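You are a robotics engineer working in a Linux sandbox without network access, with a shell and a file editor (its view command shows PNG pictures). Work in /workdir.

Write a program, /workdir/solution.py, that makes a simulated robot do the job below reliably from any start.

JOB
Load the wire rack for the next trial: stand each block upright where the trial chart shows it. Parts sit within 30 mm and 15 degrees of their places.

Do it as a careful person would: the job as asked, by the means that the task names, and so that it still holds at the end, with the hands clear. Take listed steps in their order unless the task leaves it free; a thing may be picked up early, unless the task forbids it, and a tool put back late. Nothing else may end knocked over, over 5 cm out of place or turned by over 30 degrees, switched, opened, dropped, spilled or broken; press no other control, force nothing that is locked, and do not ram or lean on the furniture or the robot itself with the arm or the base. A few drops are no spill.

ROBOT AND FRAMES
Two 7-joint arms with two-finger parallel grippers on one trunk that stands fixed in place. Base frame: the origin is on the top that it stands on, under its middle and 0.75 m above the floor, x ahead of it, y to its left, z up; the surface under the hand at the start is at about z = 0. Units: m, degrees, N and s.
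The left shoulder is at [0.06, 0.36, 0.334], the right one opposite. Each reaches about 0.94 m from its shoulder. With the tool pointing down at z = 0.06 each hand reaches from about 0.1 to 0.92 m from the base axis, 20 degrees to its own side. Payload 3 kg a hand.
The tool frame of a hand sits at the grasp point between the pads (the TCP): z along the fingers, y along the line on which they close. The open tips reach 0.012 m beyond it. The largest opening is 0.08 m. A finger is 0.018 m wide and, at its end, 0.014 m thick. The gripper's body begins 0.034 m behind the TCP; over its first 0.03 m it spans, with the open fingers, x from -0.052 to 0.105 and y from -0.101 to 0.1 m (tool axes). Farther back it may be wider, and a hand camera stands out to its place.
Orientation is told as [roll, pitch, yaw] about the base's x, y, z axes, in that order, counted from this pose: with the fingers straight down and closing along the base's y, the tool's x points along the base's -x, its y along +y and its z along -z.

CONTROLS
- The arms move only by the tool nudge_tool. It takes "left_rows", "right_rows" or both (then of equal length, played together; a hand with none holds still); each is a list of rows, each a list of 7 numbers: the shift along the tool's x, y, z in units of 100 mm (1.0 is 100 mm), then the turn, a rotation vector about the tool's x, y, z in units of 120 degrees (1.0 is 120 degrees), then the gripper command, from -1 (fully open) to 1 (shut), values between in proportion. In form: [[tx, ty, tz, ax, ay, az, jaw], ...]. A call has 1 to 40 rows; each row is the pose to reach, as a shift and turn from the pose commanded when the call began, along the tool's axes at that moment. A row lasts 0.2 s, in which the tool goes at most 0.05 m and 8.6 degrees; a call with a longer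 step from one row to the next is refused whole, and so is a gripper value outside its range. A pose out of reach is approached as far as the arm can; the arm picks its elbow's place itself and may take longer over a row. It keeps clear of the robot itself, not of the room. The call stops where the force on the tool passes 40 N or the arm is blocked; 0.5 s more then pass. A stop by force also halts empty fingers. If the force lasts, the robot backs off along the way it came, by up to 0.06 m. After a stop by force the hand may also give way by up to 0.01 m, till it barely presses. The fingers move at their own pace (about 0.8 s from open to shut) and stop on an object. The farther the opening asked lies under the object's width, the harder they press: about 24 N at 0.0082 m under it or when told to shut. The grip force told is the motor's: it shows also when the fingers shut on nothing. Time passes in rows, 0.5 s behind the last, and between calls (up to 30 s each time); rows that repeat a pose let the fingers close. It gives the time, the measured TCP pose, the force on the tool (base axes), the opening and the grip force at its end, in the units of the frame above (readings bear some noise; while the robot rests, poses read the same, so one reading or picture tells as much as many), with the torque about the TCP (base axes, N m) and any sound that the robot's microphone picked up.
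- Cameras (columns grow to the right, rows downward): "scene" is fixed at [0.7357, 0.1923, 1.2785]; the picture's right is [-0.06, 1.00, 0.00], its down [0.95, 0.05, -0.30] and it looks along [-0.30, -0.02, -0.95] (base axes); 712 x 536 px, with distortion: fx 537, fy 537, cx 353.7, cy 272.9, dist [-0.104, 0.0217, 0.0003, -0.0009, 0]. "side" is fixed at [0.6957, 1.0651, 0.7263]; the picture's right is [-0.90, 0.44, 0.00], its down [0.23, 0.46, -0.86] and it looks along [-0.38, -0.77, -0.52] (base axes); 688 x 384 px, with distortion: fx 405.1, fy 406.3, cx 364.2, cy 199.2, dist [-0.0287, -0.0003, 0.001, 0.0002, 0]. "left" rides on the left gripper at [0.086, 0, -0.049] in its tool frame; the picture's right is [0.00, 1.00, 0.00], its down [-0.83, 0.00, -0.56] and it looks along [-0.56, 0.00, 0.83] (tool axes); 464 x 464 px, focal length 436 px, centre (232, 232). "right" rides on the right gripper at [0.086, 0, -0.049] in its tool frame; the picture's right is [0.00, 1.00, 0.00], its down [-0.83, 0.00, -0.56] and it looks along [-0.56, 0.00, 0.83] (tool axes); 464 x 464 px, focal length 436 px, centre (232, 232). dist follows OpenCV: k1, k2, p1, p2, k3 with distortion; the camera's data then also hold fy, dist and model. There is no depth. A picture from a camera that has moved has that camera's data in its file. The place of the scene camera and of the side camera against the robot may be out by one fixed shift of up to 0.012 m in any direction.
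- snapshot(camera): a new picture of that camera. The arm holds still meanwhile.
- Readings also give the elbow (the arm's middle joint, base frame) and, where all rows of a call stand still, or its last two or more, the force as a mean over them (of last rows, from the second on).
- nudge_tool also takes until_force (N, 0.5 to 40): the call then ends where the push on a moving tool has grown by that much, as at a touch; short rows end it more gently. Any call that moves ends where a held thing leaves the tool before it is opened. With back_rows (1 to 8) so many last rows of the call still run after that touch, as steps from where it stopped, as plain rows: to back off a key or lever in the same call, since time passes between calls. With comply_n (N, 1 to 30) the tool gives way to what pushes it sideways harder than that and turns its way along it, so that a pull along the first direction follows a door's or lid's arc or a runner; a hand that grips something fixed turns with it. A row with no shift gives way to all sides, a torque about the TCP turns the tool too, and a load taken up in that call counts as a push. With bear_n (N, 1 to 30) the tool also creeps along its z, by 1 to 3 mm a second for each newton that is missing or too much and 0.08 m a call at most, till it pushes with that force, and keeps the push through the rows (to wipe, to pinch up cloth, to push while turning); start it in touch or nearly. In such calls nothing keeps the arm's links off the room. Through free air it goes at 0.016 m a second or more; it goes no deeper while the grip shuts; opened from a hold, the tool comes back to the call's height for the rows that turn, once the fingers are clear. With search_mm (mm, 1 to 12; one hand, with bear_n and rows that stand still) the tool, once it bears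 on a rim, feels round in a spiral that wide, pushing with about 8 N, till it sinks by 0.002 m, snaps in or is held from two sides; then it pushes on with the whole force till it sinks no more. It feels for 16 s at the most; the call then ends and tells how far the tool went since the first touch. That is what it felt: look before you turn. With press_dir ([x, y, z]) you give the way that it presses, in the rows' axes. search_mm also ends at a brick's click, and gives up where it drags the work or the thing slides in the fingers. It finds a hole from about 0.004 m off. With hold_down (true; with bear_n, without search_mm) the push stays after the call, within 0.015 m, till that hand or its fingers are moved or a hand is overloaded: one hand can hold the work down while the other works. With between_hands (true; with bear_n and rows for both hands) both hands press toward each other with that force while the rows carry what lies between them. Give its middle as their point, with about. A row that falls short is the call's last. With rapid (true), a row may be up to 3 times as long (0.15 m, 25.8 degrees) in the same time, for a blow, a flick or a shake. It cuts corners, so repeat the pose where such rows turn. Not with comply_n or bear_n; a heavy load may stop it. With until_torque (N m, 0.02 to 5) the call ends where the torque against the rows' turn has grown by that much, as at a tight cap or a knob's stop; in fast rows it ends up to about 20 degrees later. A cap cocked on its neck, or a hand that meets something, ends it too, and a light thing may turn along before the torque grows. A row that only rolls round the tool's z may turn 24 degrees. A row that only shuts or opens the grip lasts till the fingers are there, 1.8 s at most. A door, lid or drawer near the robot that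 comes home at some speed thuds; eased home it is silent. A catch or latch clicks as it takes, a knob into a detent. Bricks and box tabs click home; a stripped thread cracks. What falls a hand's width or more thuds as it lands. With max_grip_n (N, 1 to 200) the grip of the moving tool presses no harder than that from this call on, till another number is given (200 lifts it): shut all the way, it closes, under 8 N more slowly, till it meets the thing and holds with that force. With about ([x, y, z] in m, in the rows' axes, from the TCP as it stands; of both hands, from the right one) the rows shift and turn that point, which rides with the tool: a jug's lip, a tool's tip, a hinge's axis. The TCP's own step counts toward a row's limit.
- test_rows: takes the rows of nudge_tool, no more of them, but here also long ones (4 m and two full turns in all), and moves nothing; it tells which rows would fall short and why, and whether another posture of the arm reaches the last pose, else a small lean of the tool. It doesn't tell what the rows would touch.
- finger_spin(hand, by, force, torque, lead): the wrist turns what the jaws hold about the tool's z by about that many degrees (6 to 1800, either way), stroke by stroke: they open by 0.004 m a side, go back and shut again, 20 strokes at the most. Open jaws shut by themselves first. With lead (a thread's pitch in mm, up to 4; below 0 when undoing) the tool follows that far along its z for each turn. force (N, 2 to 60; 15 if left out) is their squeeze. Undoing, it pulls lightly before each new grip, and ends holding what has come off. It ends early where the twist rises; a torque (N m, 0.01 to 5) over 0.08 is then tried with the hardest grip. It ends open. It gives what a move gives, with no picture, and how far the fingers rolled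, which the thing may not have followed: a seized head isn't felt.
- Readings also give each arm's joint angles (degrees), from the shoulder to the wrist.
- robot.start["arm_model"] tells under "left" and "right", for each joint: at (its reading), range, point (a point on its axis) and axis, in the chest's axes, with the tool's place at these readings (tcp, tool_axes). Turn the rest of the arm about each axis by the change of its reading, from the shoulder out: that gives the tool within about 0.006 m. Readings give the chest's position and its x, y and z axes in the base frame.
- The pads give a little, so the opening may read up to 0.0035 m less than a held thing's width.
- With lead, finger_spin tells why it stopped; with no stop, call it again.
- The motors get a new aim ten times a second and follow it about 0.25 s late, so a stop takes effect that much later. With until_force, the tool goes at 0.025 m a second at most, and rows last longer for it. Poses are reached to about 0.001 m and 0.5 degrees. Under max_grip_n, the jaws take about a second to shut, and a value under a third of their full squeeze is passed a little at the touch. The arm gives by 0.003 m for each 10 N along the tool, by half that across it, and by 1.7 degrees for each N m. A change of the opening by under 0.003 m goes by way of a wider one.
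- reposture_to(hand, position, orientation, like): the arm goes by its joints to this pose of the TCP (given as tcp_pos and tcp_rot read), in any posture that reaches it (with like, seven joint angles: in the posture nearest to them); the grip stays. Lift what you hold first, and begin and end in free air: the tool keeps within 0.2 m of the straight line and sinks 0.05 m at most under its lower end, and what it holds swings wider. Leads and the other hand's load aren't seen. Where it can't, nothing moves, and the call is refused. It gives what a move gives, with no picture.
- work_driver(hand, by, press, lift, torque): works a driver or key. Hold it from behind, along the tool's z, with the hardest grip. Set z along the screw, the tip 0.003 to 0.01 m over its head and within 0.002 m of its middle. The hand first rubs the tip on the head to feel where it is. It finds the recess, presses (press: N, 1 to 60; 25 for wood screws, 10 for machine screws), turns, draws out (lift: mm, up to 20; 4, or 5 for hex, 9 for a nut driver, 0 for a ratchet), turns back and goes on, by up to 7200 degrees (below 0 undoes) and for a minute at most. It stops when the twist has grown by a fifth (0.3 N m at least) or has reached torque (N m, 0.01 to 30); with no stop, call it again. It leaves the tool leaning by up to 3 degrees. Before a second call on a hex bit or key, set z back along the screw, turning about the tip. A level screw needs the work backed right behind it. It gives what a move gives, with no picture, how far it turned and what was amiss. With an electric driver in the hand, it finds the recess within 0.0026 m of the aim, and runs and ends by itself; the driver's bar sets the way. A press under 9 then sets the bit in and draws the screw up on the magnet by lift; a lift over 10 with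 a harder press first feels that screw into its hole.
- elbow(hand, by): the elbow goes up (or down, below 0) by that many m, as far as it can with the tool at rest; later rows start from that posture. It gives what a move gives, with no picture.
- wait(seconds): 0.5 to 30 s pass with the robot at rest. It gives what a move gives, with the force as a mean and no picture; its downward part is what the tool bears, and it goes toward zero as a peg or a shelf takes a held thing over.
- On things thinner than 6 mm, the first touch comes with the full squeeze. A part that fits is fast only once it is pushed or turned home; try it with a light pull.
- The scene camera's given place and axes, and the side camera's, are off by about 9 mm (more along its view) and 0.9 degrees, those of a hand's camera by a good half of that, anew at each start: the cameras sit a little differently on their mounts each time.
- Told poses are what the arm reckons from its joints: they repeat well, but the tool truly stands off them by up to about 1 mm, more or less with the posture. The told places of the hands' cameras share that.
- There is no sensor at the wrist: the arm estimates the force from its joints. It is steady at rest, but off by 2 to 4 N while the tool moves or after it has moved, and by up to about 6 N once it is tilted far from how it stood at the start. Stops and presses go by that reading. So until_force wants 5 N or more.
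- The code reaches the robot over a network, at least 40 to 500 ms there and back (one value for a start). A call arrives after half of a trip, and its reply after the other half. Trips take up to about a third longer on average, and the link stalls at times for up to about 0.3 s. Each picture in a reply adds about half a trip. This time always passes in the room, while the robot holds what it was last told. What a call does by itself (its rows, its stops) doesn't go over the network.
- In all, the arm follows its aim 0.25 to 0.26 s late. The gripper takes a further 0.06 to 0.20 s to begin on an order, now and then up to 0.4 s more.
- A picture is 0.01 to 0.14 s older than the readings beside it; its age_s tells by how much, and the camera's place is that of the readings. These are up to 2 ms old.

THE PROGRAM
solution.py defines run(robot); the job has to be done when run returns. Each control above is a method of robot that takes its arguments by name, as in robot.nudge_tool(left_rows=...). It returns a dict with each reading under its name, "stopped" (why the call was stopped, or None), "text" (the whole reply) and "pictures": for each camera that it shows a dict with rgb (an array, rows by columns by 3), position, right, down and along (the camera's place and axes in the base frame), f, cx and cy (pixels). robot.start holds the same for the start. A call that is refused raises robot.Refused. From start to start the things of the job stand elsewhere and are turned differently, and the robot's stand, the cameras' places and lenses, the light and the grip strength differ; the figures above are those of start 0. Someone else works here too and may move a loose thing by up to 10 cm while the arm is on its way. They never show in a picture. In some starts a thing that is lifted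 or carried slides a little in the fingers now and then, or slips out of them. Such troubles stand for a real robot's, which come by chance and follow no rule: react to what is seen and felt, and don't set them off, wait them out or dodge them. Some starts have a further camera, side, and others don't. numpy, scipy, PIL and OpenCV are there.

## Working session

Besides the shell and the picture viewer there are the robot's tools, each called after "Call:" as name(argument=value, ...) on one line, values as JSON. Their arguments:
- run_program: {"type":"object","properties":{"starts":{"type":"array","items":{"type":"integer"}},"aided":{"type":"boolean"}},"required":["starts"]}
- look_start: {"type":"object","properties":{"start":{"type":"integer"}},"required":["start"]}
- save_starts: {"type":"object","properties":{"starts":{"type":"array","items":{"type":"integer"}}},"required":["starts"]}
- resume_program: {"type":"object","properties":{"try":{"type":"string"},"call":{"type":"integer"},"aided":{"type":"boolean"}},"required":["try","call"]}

Start 0 reads:
time_s: 0.0
left_tcp_pos: [0.3445, 0.3837, 0.4621]
left_tcp_rot: [0.0, 0.0, 0.0]
left_force: [0.0, 0.0, 0.0]
left_ft_torque: [0.0, 0.0, 0.0]
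left_finger_gap: 0.08
left_finger_force: 0.0
left_joint angles: [1.2, -50.1, -3.9, 142.0, -3.0, 88.1, -1.2]
left_elbow: [-0.129, 0.3701, 0.6]
right_tcp_pos: [0.3324, 0.0437, 0.524]
right_tcp_rot: [-0.2, 0.0, 0.2]
right_force: [0.0, 0.0, 0.0]
right_ft_torque: [0.0, 0.0, 0.0]
right_finger_gap: 0.08
right_finger_force: 0.0
right_joint angles: [47.6, -12.4, 7.3, 104.0, 1.5, 88.5, 54.5]
right_elbow: [0.0601, -0.344, 0.6602]
chest position: [-0.0002, -0.0001, 0.334]
chest axes: [[1.0, 0.0, 0.0], [0.0, 1.0, 0.0], [0.0, 0.0, 1.0]]
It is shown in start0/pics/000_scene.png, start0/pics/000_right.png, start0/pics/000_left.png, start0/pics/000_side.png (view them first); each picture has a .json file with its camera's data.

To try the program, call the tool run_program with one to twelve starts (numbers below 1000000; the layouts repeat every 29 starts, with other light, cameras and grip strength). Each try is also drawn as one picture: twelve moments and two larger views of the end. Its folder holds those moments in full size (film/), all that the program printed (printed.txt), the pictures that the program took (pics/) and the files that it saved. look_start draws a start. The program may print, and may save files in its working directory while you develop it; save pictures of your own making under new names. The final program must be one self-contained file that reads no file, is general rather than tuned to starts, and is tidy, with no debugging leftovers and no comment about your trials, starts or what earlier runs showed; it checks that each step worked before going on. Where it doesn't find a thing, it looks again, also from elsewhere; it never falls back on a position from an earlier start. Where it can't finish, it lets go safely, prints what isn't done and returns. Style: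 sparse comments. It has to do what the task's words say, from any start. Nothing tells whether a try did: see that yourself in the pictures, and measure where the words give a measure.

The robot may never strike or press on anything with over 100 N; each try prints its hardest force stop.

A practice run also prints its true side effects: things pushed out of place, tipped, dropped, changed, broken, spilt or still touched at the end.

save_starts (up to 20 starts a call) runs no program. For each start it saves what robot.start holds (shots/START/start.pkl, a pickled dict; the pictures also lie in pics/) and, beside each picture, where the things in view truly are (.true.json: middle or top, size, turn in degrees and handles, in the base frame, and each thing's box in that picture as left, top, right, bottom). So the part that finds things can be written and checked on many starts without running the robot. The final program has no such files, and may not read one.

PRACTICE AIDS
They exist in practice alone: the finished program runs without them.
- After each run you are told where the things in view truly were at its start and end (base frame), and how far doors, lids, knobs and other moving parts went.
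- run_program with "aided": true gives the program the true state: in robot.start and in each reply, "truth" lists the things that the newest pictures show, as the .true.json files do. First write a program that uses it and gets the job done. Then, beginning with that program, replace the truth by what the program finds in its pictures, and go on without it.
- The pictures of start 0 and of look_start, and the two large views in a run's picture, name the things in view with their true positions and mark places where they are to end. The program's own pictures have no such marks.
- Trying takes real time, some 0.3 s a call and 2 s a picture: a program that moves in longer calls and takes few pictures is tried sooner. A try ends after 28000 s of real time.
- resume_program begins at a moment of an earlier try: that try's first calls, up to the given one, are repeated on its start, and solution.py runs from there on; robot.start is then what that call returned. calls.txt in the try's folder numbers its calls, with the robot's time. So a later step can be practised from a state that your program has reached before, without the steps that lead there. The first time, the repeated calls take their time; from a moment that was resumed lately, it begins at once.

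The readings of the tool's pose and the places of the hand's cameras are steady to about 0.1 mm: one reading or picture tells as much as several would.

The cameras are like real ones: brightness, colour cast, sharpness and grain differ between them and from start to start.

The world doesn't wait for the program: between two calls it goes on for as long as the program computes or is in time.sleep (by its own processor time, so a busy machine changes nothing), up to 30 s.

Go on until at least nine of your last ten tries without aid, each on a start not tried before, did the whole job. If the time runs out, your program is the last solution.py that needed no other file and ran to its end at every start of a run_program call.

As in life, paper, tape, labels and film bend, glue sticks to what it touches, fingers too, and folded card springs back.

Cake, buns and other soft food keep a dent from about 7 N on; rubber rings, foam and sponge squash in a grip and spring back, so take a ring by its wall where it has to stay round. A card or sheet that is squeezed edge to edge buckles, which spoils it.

```bash
cd /workdir; ls -laR . | head -60; cat start0/pics/*.json
```

```text
.:
total 16
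drwxr-xr-x  4 agent agent 4096 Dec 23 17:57 .
drwxr-xr-x 22 root  root  4096 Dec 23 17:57 ..
drwxr-xr-x  2 agent agent 4096 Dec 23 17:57 pics
drwxr-xr-x  3 agent agent 4096 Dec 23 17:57 start0

./pics:
total 8
drwxr-xr-x 2 agent agent 4096 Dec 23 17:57 .
drwxr-xr-x 4 agent agent 4096 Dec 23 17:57 ..

./start0:
total 12
drwxr-xr-x 3 agent agent 4096 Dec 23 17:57 .
drwxr-xr-x 4 agent agent 4096 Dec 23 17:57 ..
drwxr-xr-x 2 agent agent 4096 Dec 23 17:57 pics

./start0/pics:
total 1632
drwxr-xr-x 2 agent agent   4096 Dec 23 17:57 .
drwxr-xr-x 3 agent agent   4096 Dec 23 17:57 ..
-rw-r--r-- 1 agent agent    195 Jan  1  1970 000_left.json
-rw-r--r-- 1 agent agent 324343 Jan  1  1970 000_left.png
-rw-r--r-- 1 agent agent    195 Jan  1  1970 000_right.json
-rw-r--r-- 1 agent agent 314025 Jan  1  1970 000_right.png
-rw-r--r-- 1 agent agent    276 Jan  1  1970 000_scene.json
-rw-r--r-- 1 agent agent 541417 Jan  1  1970 000_scene.png
-rw-r--r-- 1 agent agent    275 Jan  1  1970 000_side.json
-rw-r--r-- 1 agent agent 458444 Jan  1  1970 000_side.png
{"position": [0.2585, 0.3847, 0.5119], "right": [-0.0006, 1.0, 0.0001], "down": [0.8277, 0.0003, 0.5612], "along": [0.5612, 0.0005, -0.8277], "f": 436.5, "cx": 232.0, "cy": 232.0, "age_s": 0.038}{"position": [0.2447, 0.0431, 0.573], "right": [-0.0031, 1.0, -0.003], "down": [0.8277, 0.0042, 0.5612], "along": [0.5612, -0.0007, -0.8277], "f": 436.5, "cx": 232.0, "cy": 232.0, "age_s": 0.028}{"position": [0.7357, 0.1923, 1.2785], "right": [-0.0574, 0.9983, 0.0], "down": [0.9516, 0.0547, -0.3023], "along": [-0.3018, -0.0174, -0.9532], "f": 537.0, "cx": 353.7, "cy": 272.9, "fy": 537.0, "dist": [-0.104, 0.0217, 0.0003, -0.0009, 0], "model": "radial", "age_s": 0.096}{"position": [0.6957, 1.0651, 0.7263], "right": [-0.8966, 0.4428, 0.0], "down": [0.229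, 0.4638, -0.8558], "along": [-0.3789, -0.7674, -0.5173], "f": 405.1, "cx": 364.2, "cy": 199.2, "fy": 406.3, "dist": [-0.0287, -0.0003, 0.001, 0.0002, 0], "model": "radial", "age_s": 0.057}
```

View /workdir/start0/pics/000_scene.png

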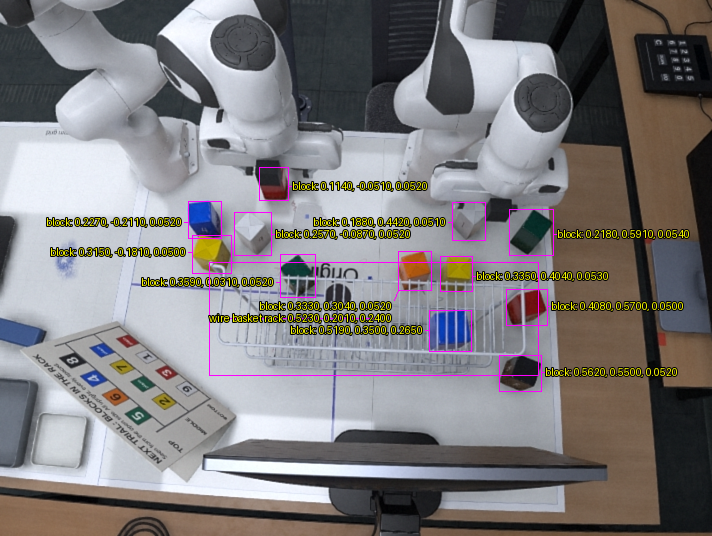

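View /workdir/start0/pics/000_right.png

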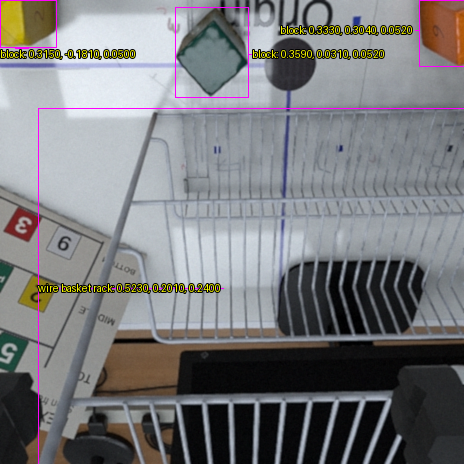

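View /workdir/start0/pics/000_left.png

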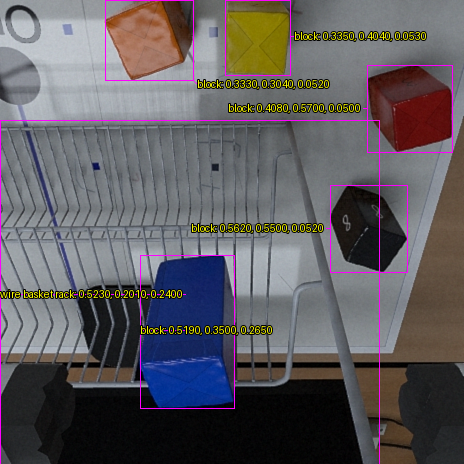

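View /workdir/start0/pics/000_side.png

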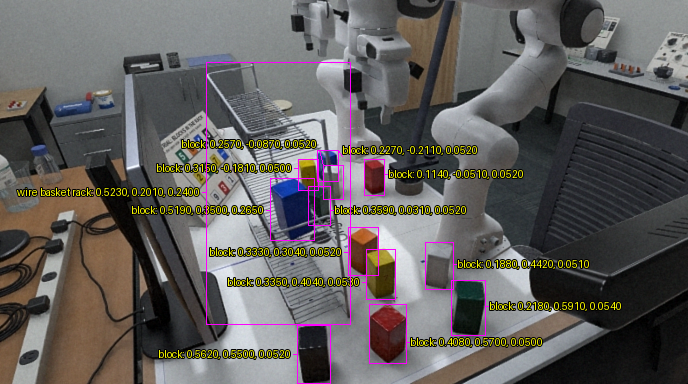

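Call:
save_starts(starts=[0,1,2,3,4,5,6,7,8,9,10,11,12,13,14,15,16,17,18,19])

```text
shots/0: start.pkl, pics/000_scene.true.json, pics/000_right.true.json, pics/000_left.true.json, pics/000_side.true.json
shots/1: start.pkl, pics/000_scene.true.json, pics/000_right.true.json, pics/000_left.true.json, pics/000_side.true.json
shots/2: start.pkl, pics/000_scene.true.json, pics/000_right.true.json, pics/000_left.true.json, pics/000_side.true.json
shots/3: start.pkl, pics/000_scene.true.json, pics/000_right.true.json, pics/000_left.true.json, pics/000_side.true.json
shots/4: start.pkl, pics/000_scene.true.json, pics/000_right.true.json, pics/000_left.true.json, pics/000_side.true.json
shots/5: start.pkl, pics/000_scene.true.json, pics/000_right.true.json, pics/000_left.true.json, pics/000_side.true.json
shots/6: start.pkl, pics/000_scene.true.json, pics/000_right.true.json, pics/000_left.true.json, pics/000_side.true.json
shots/7: start.pkl, pics/000_scene.true.json, pics/000_right.true.json, pics/000_left.true.json, pics/000_side.true.json
shots/8: start.pkl, pics/000_scene.true.json, pics/000_right.true.json, pics/000_left.true.json, pics/000_side.true.json
shots/9: start.pkl, pics/000_scene.true.json, pics/000_right.true.json, pics/000_left.true.json, pics/000_side.true.json
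shots/10: start.pkl, pics/000_scene.true.json, pics/000_right.true.json, pics/000_left.true.json, pics/000_side.true.json
shots/11: start.pkl, pics/000_scene.true.json, pics/000_right.true.json, pics/000_left.true.json, pics/000_side.true.json
shots/12: start.pkl, pics/000_scene.true.json, pics/000_right.true.json, pics/000_left.true.json, pics/000_side.true.json
shots/13: start.pkl, pics/000_scene.true.json, pics/000_right.true.json, pics/000_left.true.json, pics/000_side.true.json
shots/14: start.pkl, pics/000_scene.true.json, pics/000_right.true.json, pics/000_left.true.json, pics/000_side.true.json
shots/15: start.pkl, pics/000_scene.true.json, pics/000_right.true.json, pics/000_left.true.json, pics/000_side.true.json
shots/16: start.pkl, pics/000_scene.true.json, pics/000_right.true.json, pics/000_left.true.json, pics/000_side.true.json
shots/17: start.pkl, pics/000_scene.true.json, pics/000_right.true.json, pics/000_left.true.json, pics/000_side.true.json
shots/18: start.pkl, pics/000_scene.true.json, pics/000_right.true.json, pics/000_left.true.json, pics/000_side.true.json
shots/19: start.pkl, pics/000_scene.true.json, pics/000_right.true.json, pics/000_left.true.json, pics/000_side.true.json
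```

```bash
cd /workdir; ls -R shots | head -40; nproc; free -g; python3 -c "import cv2, scipy, numpy; print(cv2.__version__, scipy.__version__, numpy.__version__)"; python3 --version; pip list 2>/dev/null | head -50
```

```text
shots:
0
1
10
11
12
13
14
15
16
17
18
19
2
3
4
5
6
7
8
9

shots/0:
pics
start.pkl

shots/0/pics:
000_left.json
000_left.png
000_left.true.json
000_right.json
000_right.png
000_right.true.json
000_scene.json
000_scene.png
000_scene.true.json
000_side.json
000_side.png
000_side.true.json

2
               total        used        free      shared  buff/cache   available
Mem:               3           0           3           0           0           3
Swap:              0           0           0
4.12.0 1.16.1 2.3.5
Python 3.13.15
```

```bash
cd /workdir; cat shots/0/pics/000_scene.true.json; echo; python3 -c "
import pickle
d=pickle.load(open('shots/0/start.pkl','rb'))
for k,v in d.items():
    if k=='pictures':
        for c,p in v.items(): print(c,{a:(b.shape if a=='rgb' else b) for a,b in p.items()})
    else: print(k,v)
"; python3 -c "import sklearn" ; python3 -c "import torch"; python3 -c "import matplotlib"; python3 -c "import numba"; python3 -c "import mujoco"; which gcc g++ cc; fc-list | head
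```

```text
{"time_s": 0.0, "things": [{"name": "block", "centre": [0.359, 0.031, 0.052], "size": [0.055, 0.055, 0.103], "yaw": 130.0, "tilt": 0, "foot_top_z": [0.0, 0.103], "box": [280, 254, 315, 297]}, {"name": "block", "centre": [0.333, 0.304, 0.052], "size": [0.055, 0.055, 0.103], "yaw": 18.0, "tilt": 0, "foot_top_z": [0.0, 0.103], "box": [398, 251, 431, 290]}, {"name": "block", "centre": [0.227, -0.211, 0.052], "size": [0.055, 0.055, 0.103], "yaw": -79.0, "tilt": 0, "foot_top_z": [0.0, 0.103], "box": [188, 201, 221, 238]}, {"name": "block", "centre": [0.562, 0.55, 0.052], "size": [0.055, 0.055, 0.103], "yaw": 70.0, "tilt": 0, "foot_top_z": [0.0, 0.103], "box": [499, 355, 541, 391]}, {"name": "block", "centre": [0.315, -0.181, 0.05], "size": [0.056, 0.058, 0.1], "yaw": 170.0, "tilt": 0, "foot_top_z": [0.0, 0.1], "box": [192, 235, 231, 273]}, {"name": "block", "centre": [0.218, 0.591, 0.054], "size": [0.058, 0.057, 0.107], "yaw": -35.0, "tilt": 0, "foot_top_z": [0.0, 0.107], "box": [509, 209, 553, 255]}, {"name": "block", "centre": [0.335, 0.404, 0.053], "size": [0.055, 0.052, 0.105], "yaw": -92.0, "tilt": 0, "foot_top_z": [0.0, 0.105], "box": [440, 256, 472, 291]}, {"name": "block", "centre": [0.519, 0.35, 0.265], "size": [0.058, 0.059, 0.108], "yaw": 8.0, "tilt": 4, "foot_top_z": [0.209, 0.321], "box": [429, 310, 471, 351]}, {"name": "block", "centre": [0.257, -0.087, 0.052], "size": [0.055, 0.055, 0.103], "yaw": -36.0, "tilt": 0, "foot_top_z": [0.0, 0.103], "box": [234, 212, 271, 255]}, {"name": "block", "centre": [0.408, 0.57, 0.05], "size": [0.056, 0.053, 0.099], "yaw": -74.0, "tilt": 0, "foot_top_z": [0.0, 0.099], "box": [506, 289, 547, 325]}, {"name": "block", "centre": [0.188, 0.442, 0.051], "size": [0.054, 0.054, 0.101], "yaw": 43.0, "tilt": 0, "foot_top_z":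 [0.0, 0.101], "box": [452, 202, 485, 240]}, {"name": "block", "centre": [0.114, -0.051, 0.052], "size": [0.059, 0.051, 0.104], "yaw": -88.0, "tilt": 0, "foot_top_z": [0.0, 0.104], "box": [259, 167, 288, 200]}, {"name": "wire basket rack", "centre": [0.523, 0.201, 0.24], "size": [0.13, 0.507, 0.488], "yaw": 1.0, "tilt": 4, "foot_top_z": [-0.007, 0.488], "box": [209, 262, 538, 375]}]}
stopped None
text time_s: 0.0
left_tcp_pos: [0.3445, 0.3837, 0.4621]
left_tcp_rot: [0.0, 0.0, 0.0]
left_force: [0.0, 0.0, 0.0]
left_ft_torque: [0.0, 0.0, 0.0]
left_finger_gap: 0.08
left_finger_force: 0.0
left_joint angles: [1.2, -50.1, -3.9, 142.0, -3.0, 88.1, -1.2]
left_elbow: [-0.129, 0.3701, 0.6]
right_tcp_pos: [0.3324, 0.0437, 0.524]
right_tcp_rot: [-0.2, 0.0, 0.2]
right_force: [0.0, 0.0, 0.0]
right_ft_torque: [0.0, 0.0, 0.0]
right_finger_gap: 0.08
right_finger_force: 0.0
right_joint angles: [47.6, -12.4, 7.3, 104.0, 1.5, 88.5, 54.5]
right_elbow: [0.0601, -0.344, 0.6602]
chest position: [-0.0002, -0.0001, 0.334]
chest axes: [[1.0, 0.0, 0.0], [0.0, 1.0, 0.0], [0.0, 0.0, 1.0]]
time_s 0.0
left_tcp_pos [0.3445, 0.3837, 0.4621]
left_tcp_rot [0.0, 0.0, 0.0]
left_force [0.0, 0.0, 0.0]
left_ft_torque [0.0, 0.0, 0.0]
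left_finger_gap 0.08
left_finger_force 0.0
left_joint angles [1.2, -50.1, -3.9, 142.0, -3.0, 88.1, -1.2]
left_elbow [-0.129, 0.3701, 0.6]
right_tcp_pos [0.3324, 0.0437, 0.524]
right_tcp_rot [-0.2, 0.0, 0.2]
right_force [0.0, 0.0, 0.0]
right_ft_torque [0.0, 0.0, 0.0]
right_finger_gap 0.08
right_finger_force 0.0
right_joint angles [47.6, -12.4, 7.3, 104.0, 1.5, 88.5, 54.5]
right_elbow [0.0601, -0.344, 0.6602]
chest position [-0.0002, -0.0001, 0.334]
chest axes [[1.0, 0.0, 0.0], [0.0, 1.0, 0.0], [0.0, 0.0, 1.0]]
scene {'position': array([0.7357, 0.1923, 1.2785]), 'right': array([-0.0574,  0.9983,  0.    ]), 'down': array([ 0.9516,  0.0547, -0.3023]), 'along': array([-0.3018, -0.0174, -0.9532]), 'f': 537.0, 'cx': 353.7, 'cy': 272.9, 'fy': 537.0, 'dist': array([-0.104 ,  0.0217,  0.0003, -0.0009,  0.    ]), 'model': 'radial', 'age_s': 0.096, 'rgb': (536, 712, 3)}
right {'position': array([0.2447, 0.0431, 0.573 ]), 'right': array([-0.0031,  1.    , -0.003 ]), 'down': array([0.8277, 0.0042, 0.5612]), 'along': array([ 5.612e-01, -7.000e-04, -8.277e-01]), 'f': 436.5, 'cx': 232.0, 'cy': 232.0, 'age_s': 0.028, 'rgb': (464, 464, 3)}
left {'position': array([0.2585, 0.3847, 0.5119]), 'right': array([-6.e-04,  1.e+00,  1.e-04]), 'down': array([8.277e-01, 3.000e-04, 5.612e-01]), 'along': array([ 5.612e-01,  5.000e-04, -8.277e-01]), 'f': 436.5, 'cx': 232.0, 'cy': 232.0, 'age_s': 0.038, 'rgb': (464, 464, 3)}
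side {'position': array([0.6957, 1.0651, 0.7263]), 'right': array([-0.8966,  0.4428,  0.    ]), 'down': array([ 0.229 ,  0.4638, -0.8558]), 'along': array([-0.3789, -0.7674, -0.5173]), 'f': 405.1, 'cx': 364.2, 'cy': 199.2, 'fy': 406.3, 'dist': array([-0.0287, -0.0003,  0.001 ,  0.0002,  0.    ]), 'model': 'radial', 'age_s': 0.057, 'rgb': (384, 688, 3)}
arm_model {'left': {'at': [1.19, -50.1, -3.88, 142.0, -2.97, 88.06, -1.2], 'range': [[-164.0, 164.0], [-99.0, 99.0], [-164.0, 164.0], [6.0, 174.0], [-164.0, 164.0], [-33.0, 179.0], [-209.0, 119.0]], 'point': [[0.06, 0.36, 0.0], [0.06, 0.36, 0.0], [-0.1824, 0.365, 0.2027], [-0.1295, 0.3695, 0.2659], [0.257, 0.3819, 0.335], [0.257, 0.3819, 0.335], [0.3449, 0.3837, 0.228]], 'axis': [[0.0, 0.0, -1.0], [0.0207, 0.9998, 0.0], [0.767, -0.0159, -0.6415], [-0.0227, 0.9984, -0.0519], [-0.9992, -0.0209, 0.0343], [-0.0209, 0.9998, -0.0001], [0.0005, 0.0001, 1.0]], 'slides': [False, False, False, False, False, False, False], 'tcp': [0.3448, 0.3837, 0.128], 'tool_axes': [[-1.0, -0.0001, 0.0005], [-0.0001, 1.0, -0.0001], [-0.0005, -0.0001, -1.0]]}, 'right': {'at': [47.58, -12.41, 7.33, 104.01, 1.46, 88.46, 54.53], 'range': [[-164.0, 164.0], [-99.0, 99.0], [-164.0, 164.0], [6.0, 174.0], [-164.0, 164.0], [-33.0, 179.0], [-209.0, 119.0]], 'point': [[0.06, -0.36, 0.0], [0.06, -0.36, 0.0], [0.0142, -0.4101, 0.3087], [0.0603, -0.344, 0.3262], [0.2818, -0.0275, 0.3973], [0.2818, -0.0275, 0.3973], [0.3326, 0.0439, 0.29]], 'axis': [[0.0, 0.0, 1.0], [-0.7382, 0.6746, 0.0], [-0.1449, -0.1586, 0.9766], [-0.8162, 0.5771, -0.0274], [0.5778, 0.8157, -0.0297], [-0.8161, 0.578, -0.0019], [-0.0001, -0.0034, -1.0]], 'slides': [False, False, False, False, False, False, False], 'tcp': [0.3326, 0.0436, 0.19], 'tool_axes': [[-1.0, -0.0029, 0.0001], [-0.0029, 1.0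, -0.0034], [-0.0001, -0.0034, -1.0]]}}Traceback (most recent call last):
  File "<string>", line 1, in <module>
    import sklearn
ModuleNotFoundError: No module named 'sklearn'
Traceback (most recent call last):
  File "<string>", line 1, in <module>
    import torch
ModuleNotFoundError: No module named 'torch'
Traceback (most recent call last):
  File "<string>", line 1, in <module>
    import matplotlib
ModuleNotFoundError: No module named 'matplotlib'
Traceback (most recent call last):
  File "<string>", line 1, in <module>
    import numba
ModuleNotFoundError: No module named 'numba'
which: no gcc in (/usr/local/sbin:/usr/local/bin:/usr/sbin:/usr/bin:/sbin:/bin)
which: no g++ in (/usr/local/sbin:/usr/local/bin:/usr/sbin:/usr/bin:/sbin:/bin)
which: no cc in (/usr/local/sbin:/usr/local/bin:/usr/sbin:/usr/bin:/sbin:/bin)
bash: fc-list: command not found
```

View /workdir/shots/0/pics/000_scene.png

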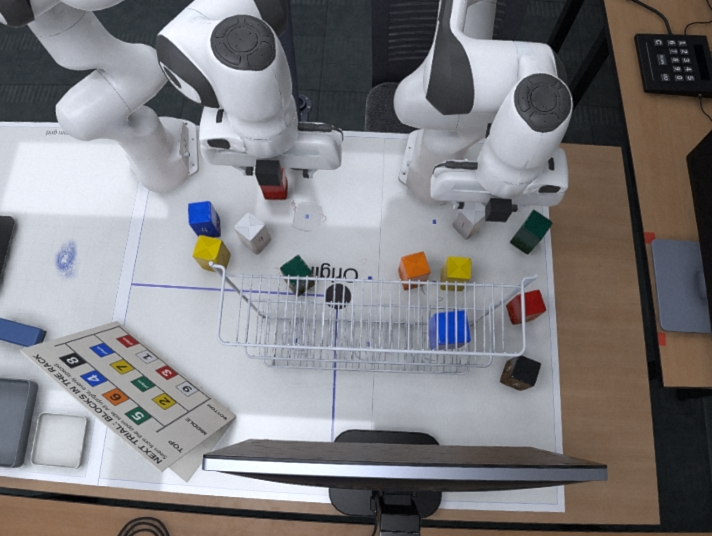

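```bash
cd /workdir; mkdir -p v; cat > vu.py <<'E'
import cv2, numpy as np, pickle, json
def load(s): return pickle.load(open(f'/workdir/shots/{s}/start.pkl','rb'))
def truth(s):
    return json.load(open(f'/workdir/shots/{s}/pics/000_scene.true.json'))['things']
def save(name,rgb): cv2.imwrite(f'/workdir/v/{name}.png',np.ascontiguousarray(rgb[...,::-1]) if rgb.ndim==3 else rgb)
def grid(ims,n):
    h=max(i.shape[0] for i in ims); w=max(i.shape[1] for i in ims)
    r=(len(ims)+n-1)//n
    o=np.zeros((r*h,n*w,3),np.uint8)
    for k,i in enumerate(ims):
        if i.ndim==2: i=np.dstack([i]*3)
        o[k//n*h:k//n*h+i.shape[0],k%n*w:k%n*w+i.shape[1]]=i
    return o
E
python3 -c "
from vu import *
im=load(0)['pictures']['scene']['rgb'][300:500,0:260]
save('a',cv2.resize(im[::-1,::-1],None,fx=4,fy=4,interpolation=cv2.INTER_CUBIC))
save('b',grid([load(s)['pictures']['scene']['rgb'] for s in range(1,7)],2))
save('c',grid([load(s)['pictures']['scene']['rgb'] for s in range(7,13)],2))
"
```

```text
(no output)
```

View /workdir/v/a.png

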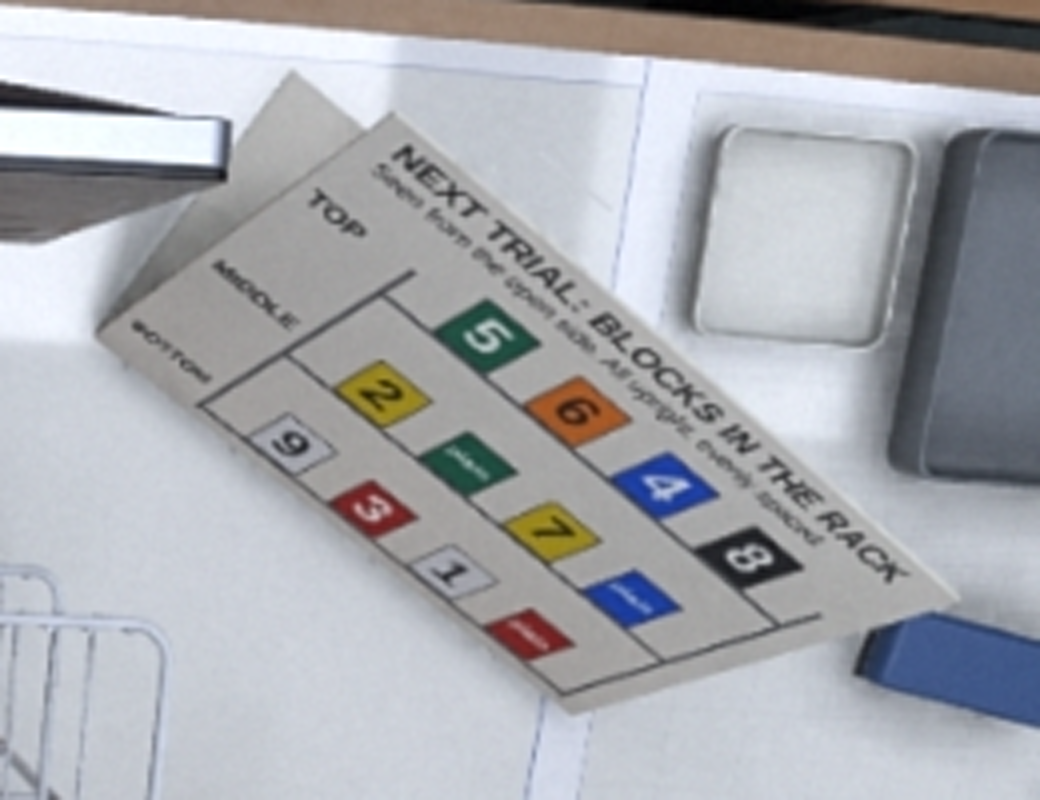

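View /workdir/v/b.png

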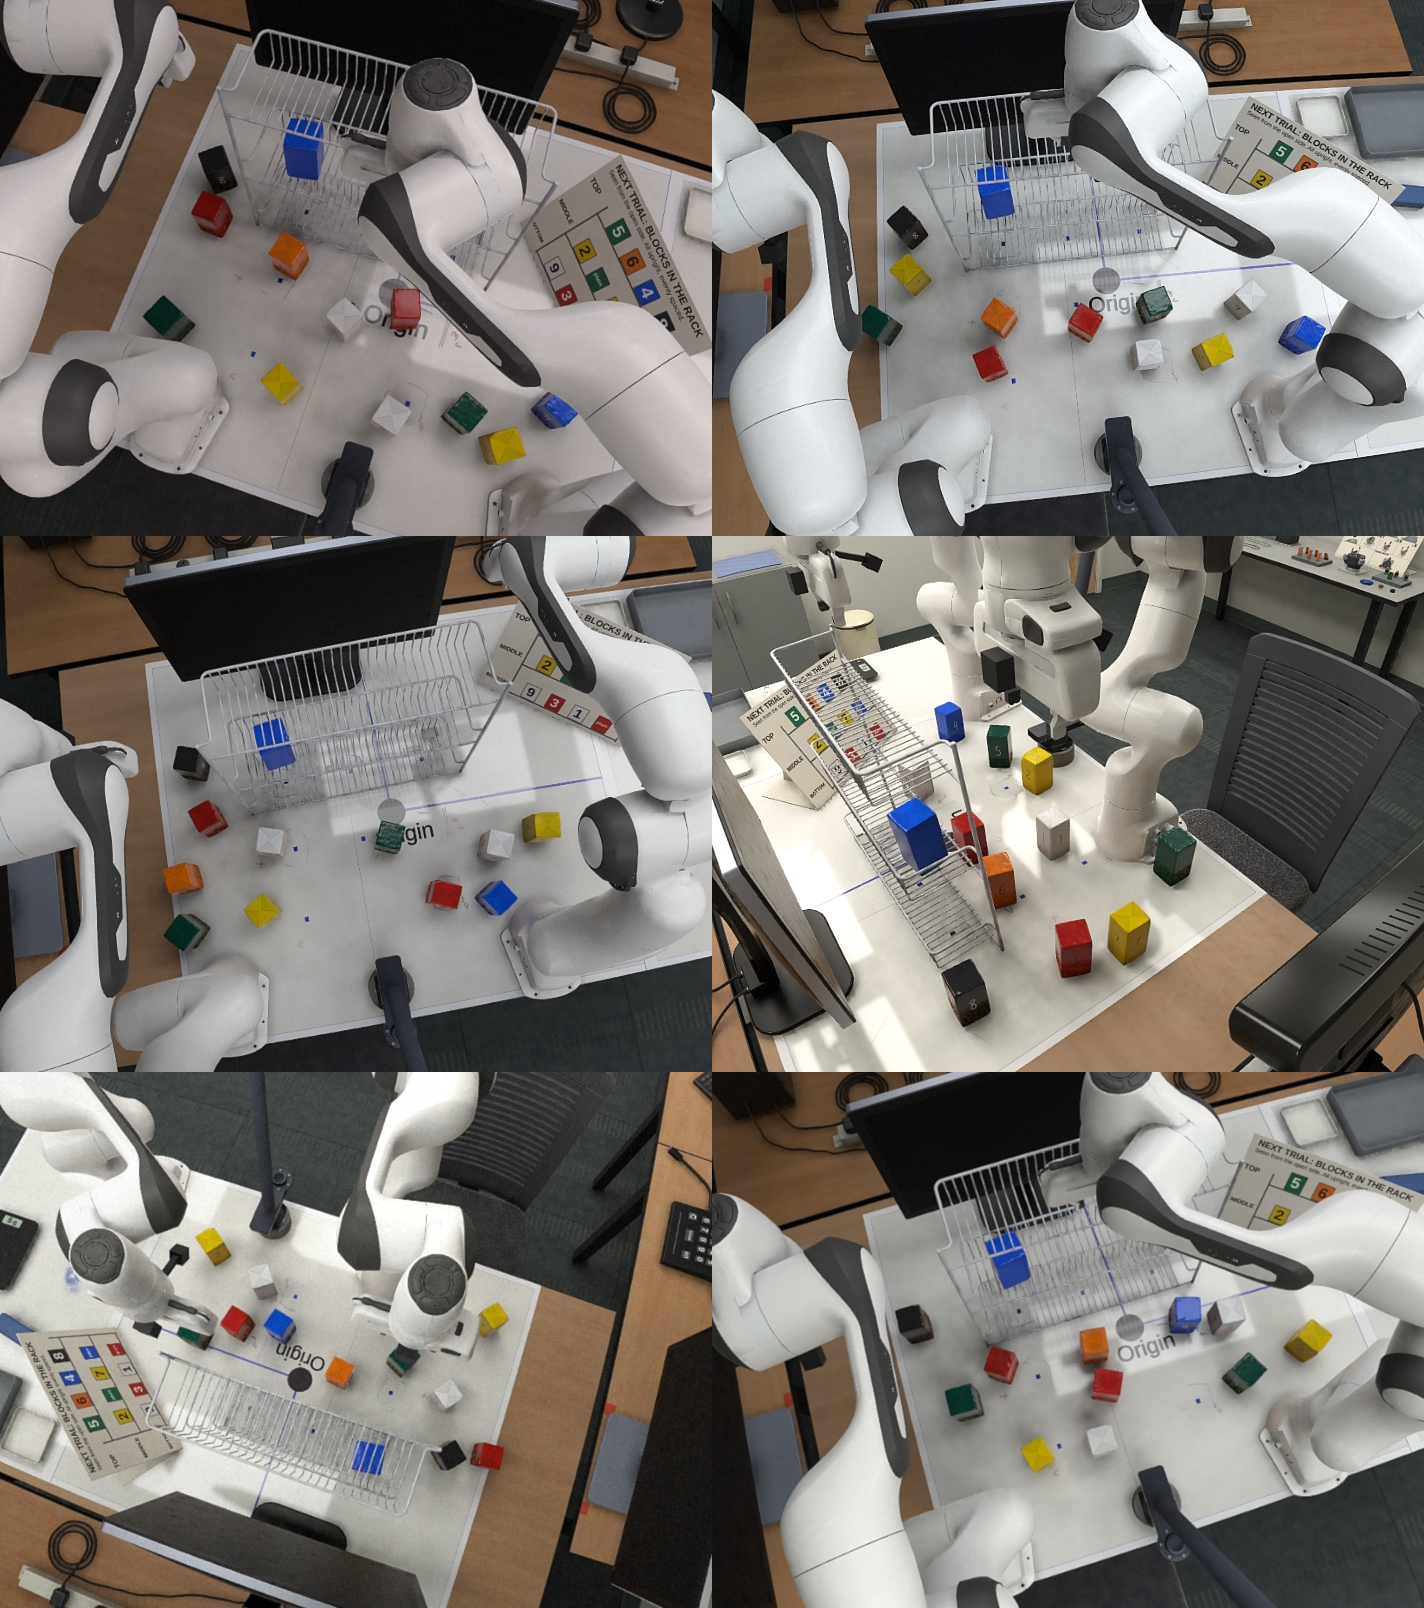

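View /workdir/v/c.png

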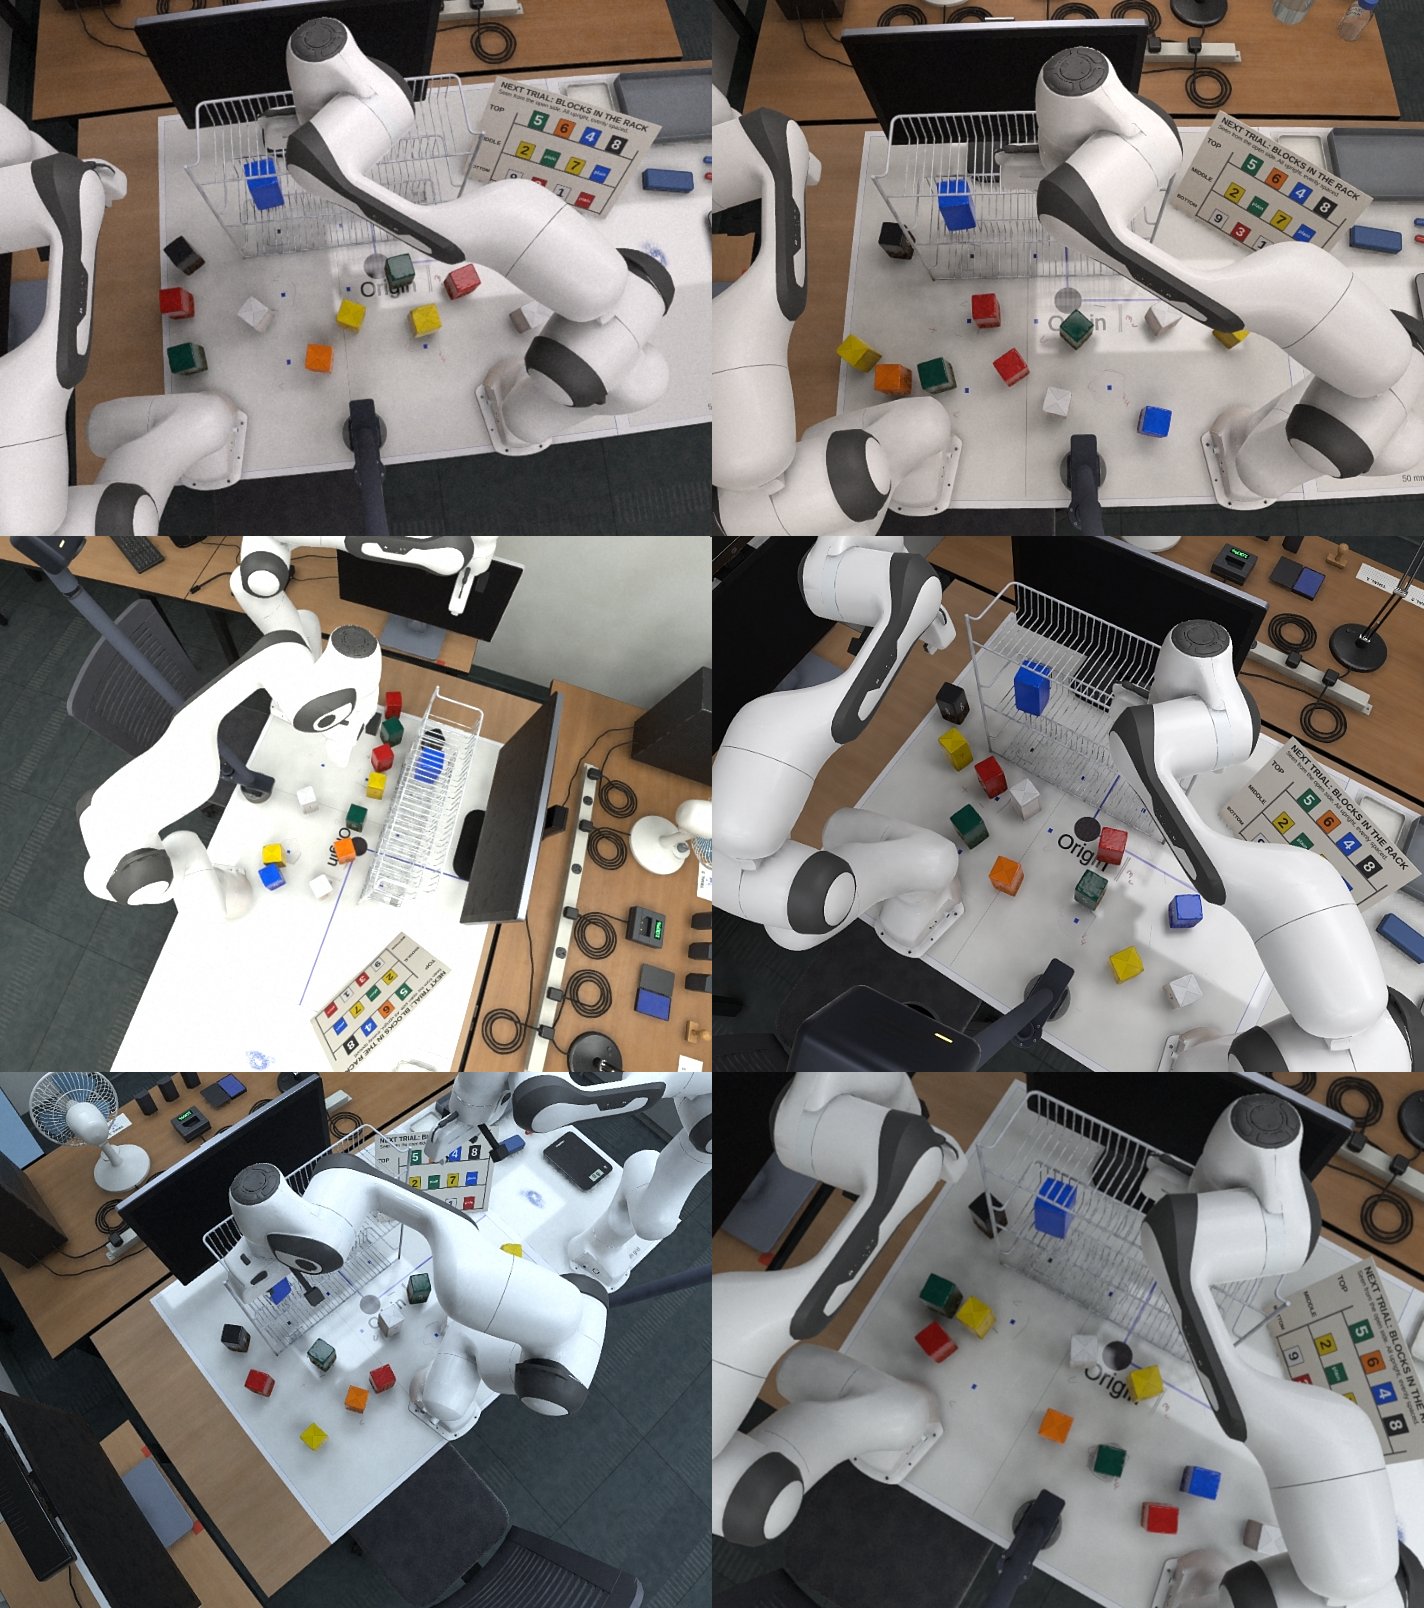

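```bash
cd /workdir; python3 -c "
from vu import *
for s in range(20):
    d=load(s)
    print(s,list(d['pictures']),d['left_tcp_pos'],d['left_tcp_rot'],d['right_tcp_pos'],d['right_tcp_rot'],d['chest position'],d['pictures']['scene']['position'],d['pictures']['scene']['f'],d['pictures']['left']['f'], d['arm_model']['left']['point'][0])
for s in range(20):
    T=truth(s)
    print(s,len(T),[(t['name'],t['centre'],t['yaw'],t['tilt'],t['size']) for t in T if t['name']!='block' or t['centre'][2]>0.06 or t['tilt']>0])
"
```

```text
0 ['scene', 'right', 'left', 'side'] [0.3445, 0.3837, 0.4621] [0.0, 0.0, 0.0] [0.3324, 0.0437, 0.524] [-0.2, 0.0, 0.2] [-0.0002, -0.0001, 0.334] [0.7357 0.1923 1.2785] 537.0 436.5 [0.06, 0.36, 0.0]
1 ['scene', 'right', 'left', 'side'] [0.4417, 0.4567, 0.5314] [0.0, 0.0, 0.0] [0.409, 0.0367, 0.4616] [0.0, 0.0, 0.0] [-0.0001, -0.0001, 0.3339] [0.0473 0.0014 1.2861] 643.6 436.5 [0.06, 0.36, 0.0]
2 ['scene', 'right', 'left', 'side'] [0.4214, 0.4895, 0.5025] [0.0, 0.0, 0.0] [0.4843, 0.0289, 0.5238] [0.0, 0.0, 0.0] [0.0001, 0.0002, 0.334] [0.048  0.1279 1.314 ] 576.8 436.5 [0.06, 0.36, 0.0]
3 ['scene', 'right', 'left', 'side'] [0.43, 0.4118, 0.537] [0.0, 0.0, 0.0] [0.6944, -0.36, 0.4273] [0.0, 0.0, 0.0] [0.0001, 0.0, 0.3339] [0.1882 0.0541 1.3456] 585.9 436.5 [0.06, 0.36, 0.0]
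4 ['scene', 'right', 'left', 'side'] [0.404, 0.5337, 0.552] [0.1, 0.0, 0.0] [0.4852, 0.0046, 0.5315] [0.0, 0.0, 0.0] [0.0, -0.0001, 0.3341] [0.7117 0.9959 0.8948] 546.9 436.5 [0.06, 0.36, 0.0]
5 ['scene', 'right', 'left', 'side'] [0.3135, 0.4443, 0.4909] [0.0, 0.1, -0.1] [0.4088, 0.0329, 0.4655] [0.0, 0.1, -0.1] [-0.0, 0.0001, 0.3339] [0.5417 0.4102 1.3509] 521.7 436.5 [0.06, 0.36, 0.0]
6 ['scene', 'right', 'left', 'side'] [0.4235, 0.4301, 0.5273] [0.0, 0.0, 0.0] [0.4847, -0.024, 0.4929] [0.0, 0.0, 0.0] [0.0001, -0.0, 0.334] [0.0676 0.1522 1.3302] 594.2 436.5 [0.06, 0.36, 0.0]
7 ['scene', 'right', 'left', 'side'] [0.4036, 0.4068, 0.5511] [0.0, 0.0, 0.0] [0.4852, 0.0068, 0.4877] [0.0, 0.0, 0.0] [0.0001, -0.0, 0.3338] [0.0583 0.0104 1.3452] 564.5 436.5 [0.06, 0.36, 0.0]
8 ['scene', 'right', 'left', 'side'] [0.4355, 0.4977, 0.5335] [0.0, 0.0, 0.0] [0.4102, 0.0224, 0.5595] [0.0, 0.0, -0.1] [0.0001, -0.0003, 0.3339] [0.0294 0.0432 1.3339] 582.9 436.5 [0.06, 0.36, 0.0]
9 ['scene', 'right', 'left', 'side'] [0.4578, 0.524, 0.5142] [0.0, 0.1, 0.0] [0.3343, 0.033, 0.5462] [0.0, 0.0, 0.0] [-0.0, 0.0, 0.334] [ 0.4701 -0.3653  1.2972] 407.6 436.5 [0.06, 0.36, 0.0]
10 ['scene', 'right', 'left', 'side'] [0.353, 0.4745, 0.5451] [0.0, -0.1, 0.0] [0.4105, 0.0101, 0.4862] [0.0, 0.0, 0.0] [-0.0, 0.0001, 0.3341] [-0.0527 -0.0795  1.2975] 566.3 436.5 [0.06, 0.36, 0.0]
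11 ['scene', 'right', 'left', 'side'] [0.3952, 0.5484, 0.5047] [-0.1, 0.0, 0.0] [0.4023, 0.0809, 0.5063] [0.0, 0.0, 0.0] [0.0002, -0.0001, 0.3342] [0.0433 0.6751 1.2561] 425.1 436.5 [0.06, 0.36, 0.0]
12 ['scene', 'right', 'left', 'side'] [0.3997, 0.4175, 0.5074] [0.0, -0.1, -0.1] [0.5206, 0.005, 0.489] [0.0, 0.0, 0.0] [0.0, -0.0, 0.334] [0.1503 0.0219 1.3043] 611.0 436.5 [0.06, 0.36, 0.0]
13 ['scene', 'right', 'left', 'side'] [0.3916, 0.4245, 0.5392] [0.0, 0.0, 0.0] [0.4852, 0.007, 0.52] [0.0, -0.1, 0.0] [-0.0001, 0.0, 0.3341] [0.1011 0.0454 1.3137] 651.2 436.5 [0.06, 0.36, 0.0]
14 ['scene', 'right', 'left', 'side'] [0.3533, 0.3932, 0.5333] [0.0, 0.0, 0.0] [0.4053, 0.065, 0.4704] [0.0, 0.0, 0.0] [0.0001, -0.0003, 0.3338] [0.1966 0.7487 1.28  ] 413.6 436.5 [0.06, 0.36, 0.0]
15 ['scene', 'right', 'left', 'side'] [0.3358, 0.4264, 0.4908] [0.0, 0.0, 0.0] [0.5732, -0.3599, 0.4914] [0.0, 0.0, 0.0] [-0.0, -0.0, 0.3341] [0.2603 0.113  1.3946] 527.5 436.5 [0.06, 0.36, 0.0]
16 ['scene', 'right', 'left', 'side'] [0.4533, 0.4482, 0.5483] [0.0, 0.0, 0.0] [0.3325, 0.0506, 0.5696] [0.0, 0.0, 0.0] [0.0, 0.0, 0.3342] [0.7522 0.0787 1.269 ] 615.7 436.5 [0.06, 0.36, 0.0]
17 ['scene', 'right', 'left', 'side'] [0.0687, 0.7796, 0.5087] [-0.1, 0.3, 0.1] [0.4086, 0.0416, 0.4963] [0.1, 0.0, 0.0] [0.0002, -0.0002, 0.334] [0.2509 0.7042 1.3131] 418.6 436.5 [0.06, 0.36, 0.0]
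18 ['scene', 'right', 'left', 'side'] [0.3522, 0.4786, 0.5011] [0.0, 0.0, 0.0] [0.5361, 0.02, 0.5081] [0.0, 0.1, 0.1] [-0.0002, -0.0, 0.334] [ 0.5799 -0.0555  1.3459] 610.3 436.5 [0.06, 0.36, 0.0]
19 ['scene', 'right', 'left', 'side'] [0.499, 0.4604, 0.5536] [0.0, 0.0, -0.1] [0.409, -0.038, 0.4885] [0.0, 0.0, 0.0] [-0.0002, -0.0001, 0.3341] [-0.0689  0.0461  1.2662] 629.1 436.5 [0.06, 0.36, 0.0]
0 13 [('block', [0.519, 0.35, 0.265], 8.0, 4, [0.058, 0.059, 0.108]), ('wire basket rack', [0.523, 0.201, 0.24], 1.0, 4, [0.13, 0.507, 0.488])]Traceback (most recent call last):
  File "<string>", line 8, in <module>
    print(s,len(T),[(t['name'],t['centre'],t['yaw'],t['tilt'],t['size']) for t in T if t['name']!='block' or t['centre'][2]>0.06 or t['tilt']>0])
                                           ~^^^^^^^
KeyError: 'yaw'
```

Call:
look_start(start=4)

```text
time_s: 0.0
left_tcp_pos: [0.404, 0.5337, 0.552]
left_tcp_rot: [0.1, 0.0, 0.0]
left_force: [0.0, 0.0, 0.0]
left_ft_torque: [0.0, 0.0, 0.0]
left_finger_gap: 0.08
left_finger_force: 0.1
left_joint angles: [-20.2, -29.0, -4.6, 115.0, -2.3, 93.9, -24.5]
left_elbow: [-0.0181, 0.3378, 0.65]
right_tcp_pos: [0.4852, 0.0046, 0.5315]
right_tcp_rot: [0.0, 0.0, 0.0]
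right_force: [0.0, 0.0, 0.0]
right_ft_torque: [0.0, 0.0, 0.0]
right_finger_gap: 0.08
right_finger_force: 0.0
right_joint angles: [35.7, 1.4, 5.0, 87.5, -0.1, 91.2, 40.7]
right_elbow: [0.129, -0.302, 0.648]
chest position: [0.0, -0.0001, 0.3341]
chest axes: [[1.0, 0.0, 0.0], [0.0, 1.0, 0.0], [0.0, 0.0, 1.0]]
pictures: runs/002_start4/pics/000_scene.png, runs/002_start4/pics/000_right.png, runs/002_start4/pics/000_left.png, runs/002_start4/pics/000_side.png
```

Call:
save_starts(starts=[20,21,22,23,24,25,26,27,28])

```text
shots/20: start.pkl, pics/000_scene.true.json, pics/000_right.true.json, pics/000_left.true.json, pics/000_side.true.json
shots/21: start.pkl, pics/000_scene.true.json, pics/000_right.true.json, pics/000_left.true.json, pics/000_side.true.json
shots/22: start.pkl, pics/000_scene.true.json, pics/000_right.true.json, pics/000_left.true.json, pics/000_side.true.json
shots/23: start.pkl, pics/000_scene.true.json, pics/000_right.true.json, pics/000_left.true.json, pics/000_side.true.json
shots/24: start.pkl, pics/000_scene.true.json, pics/000_right.true.json, pics/000_left.true.json, pics/000_side.true.json
shots/25: start.pkl, pics/000_scene.true.json, pics/000_right.true.json, pics/000_left.true.json, pics/000_side.true.json
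shots/26: start.pkl, pics/000_scene.true.json, pics/000_right.true.json, pics/000_left.true.json, pics/000_side.true.json
shots/27: start.pkl, pics/000_scene.true.json, pics/000_right.true.json, pics/000_left.true.json, pics/000_side.true.json
shots/28: start.pkl, pics/000_scene.true.json, pics/000_right.true.json, pics/000_left.true.json, pics/000_side.true.json
```

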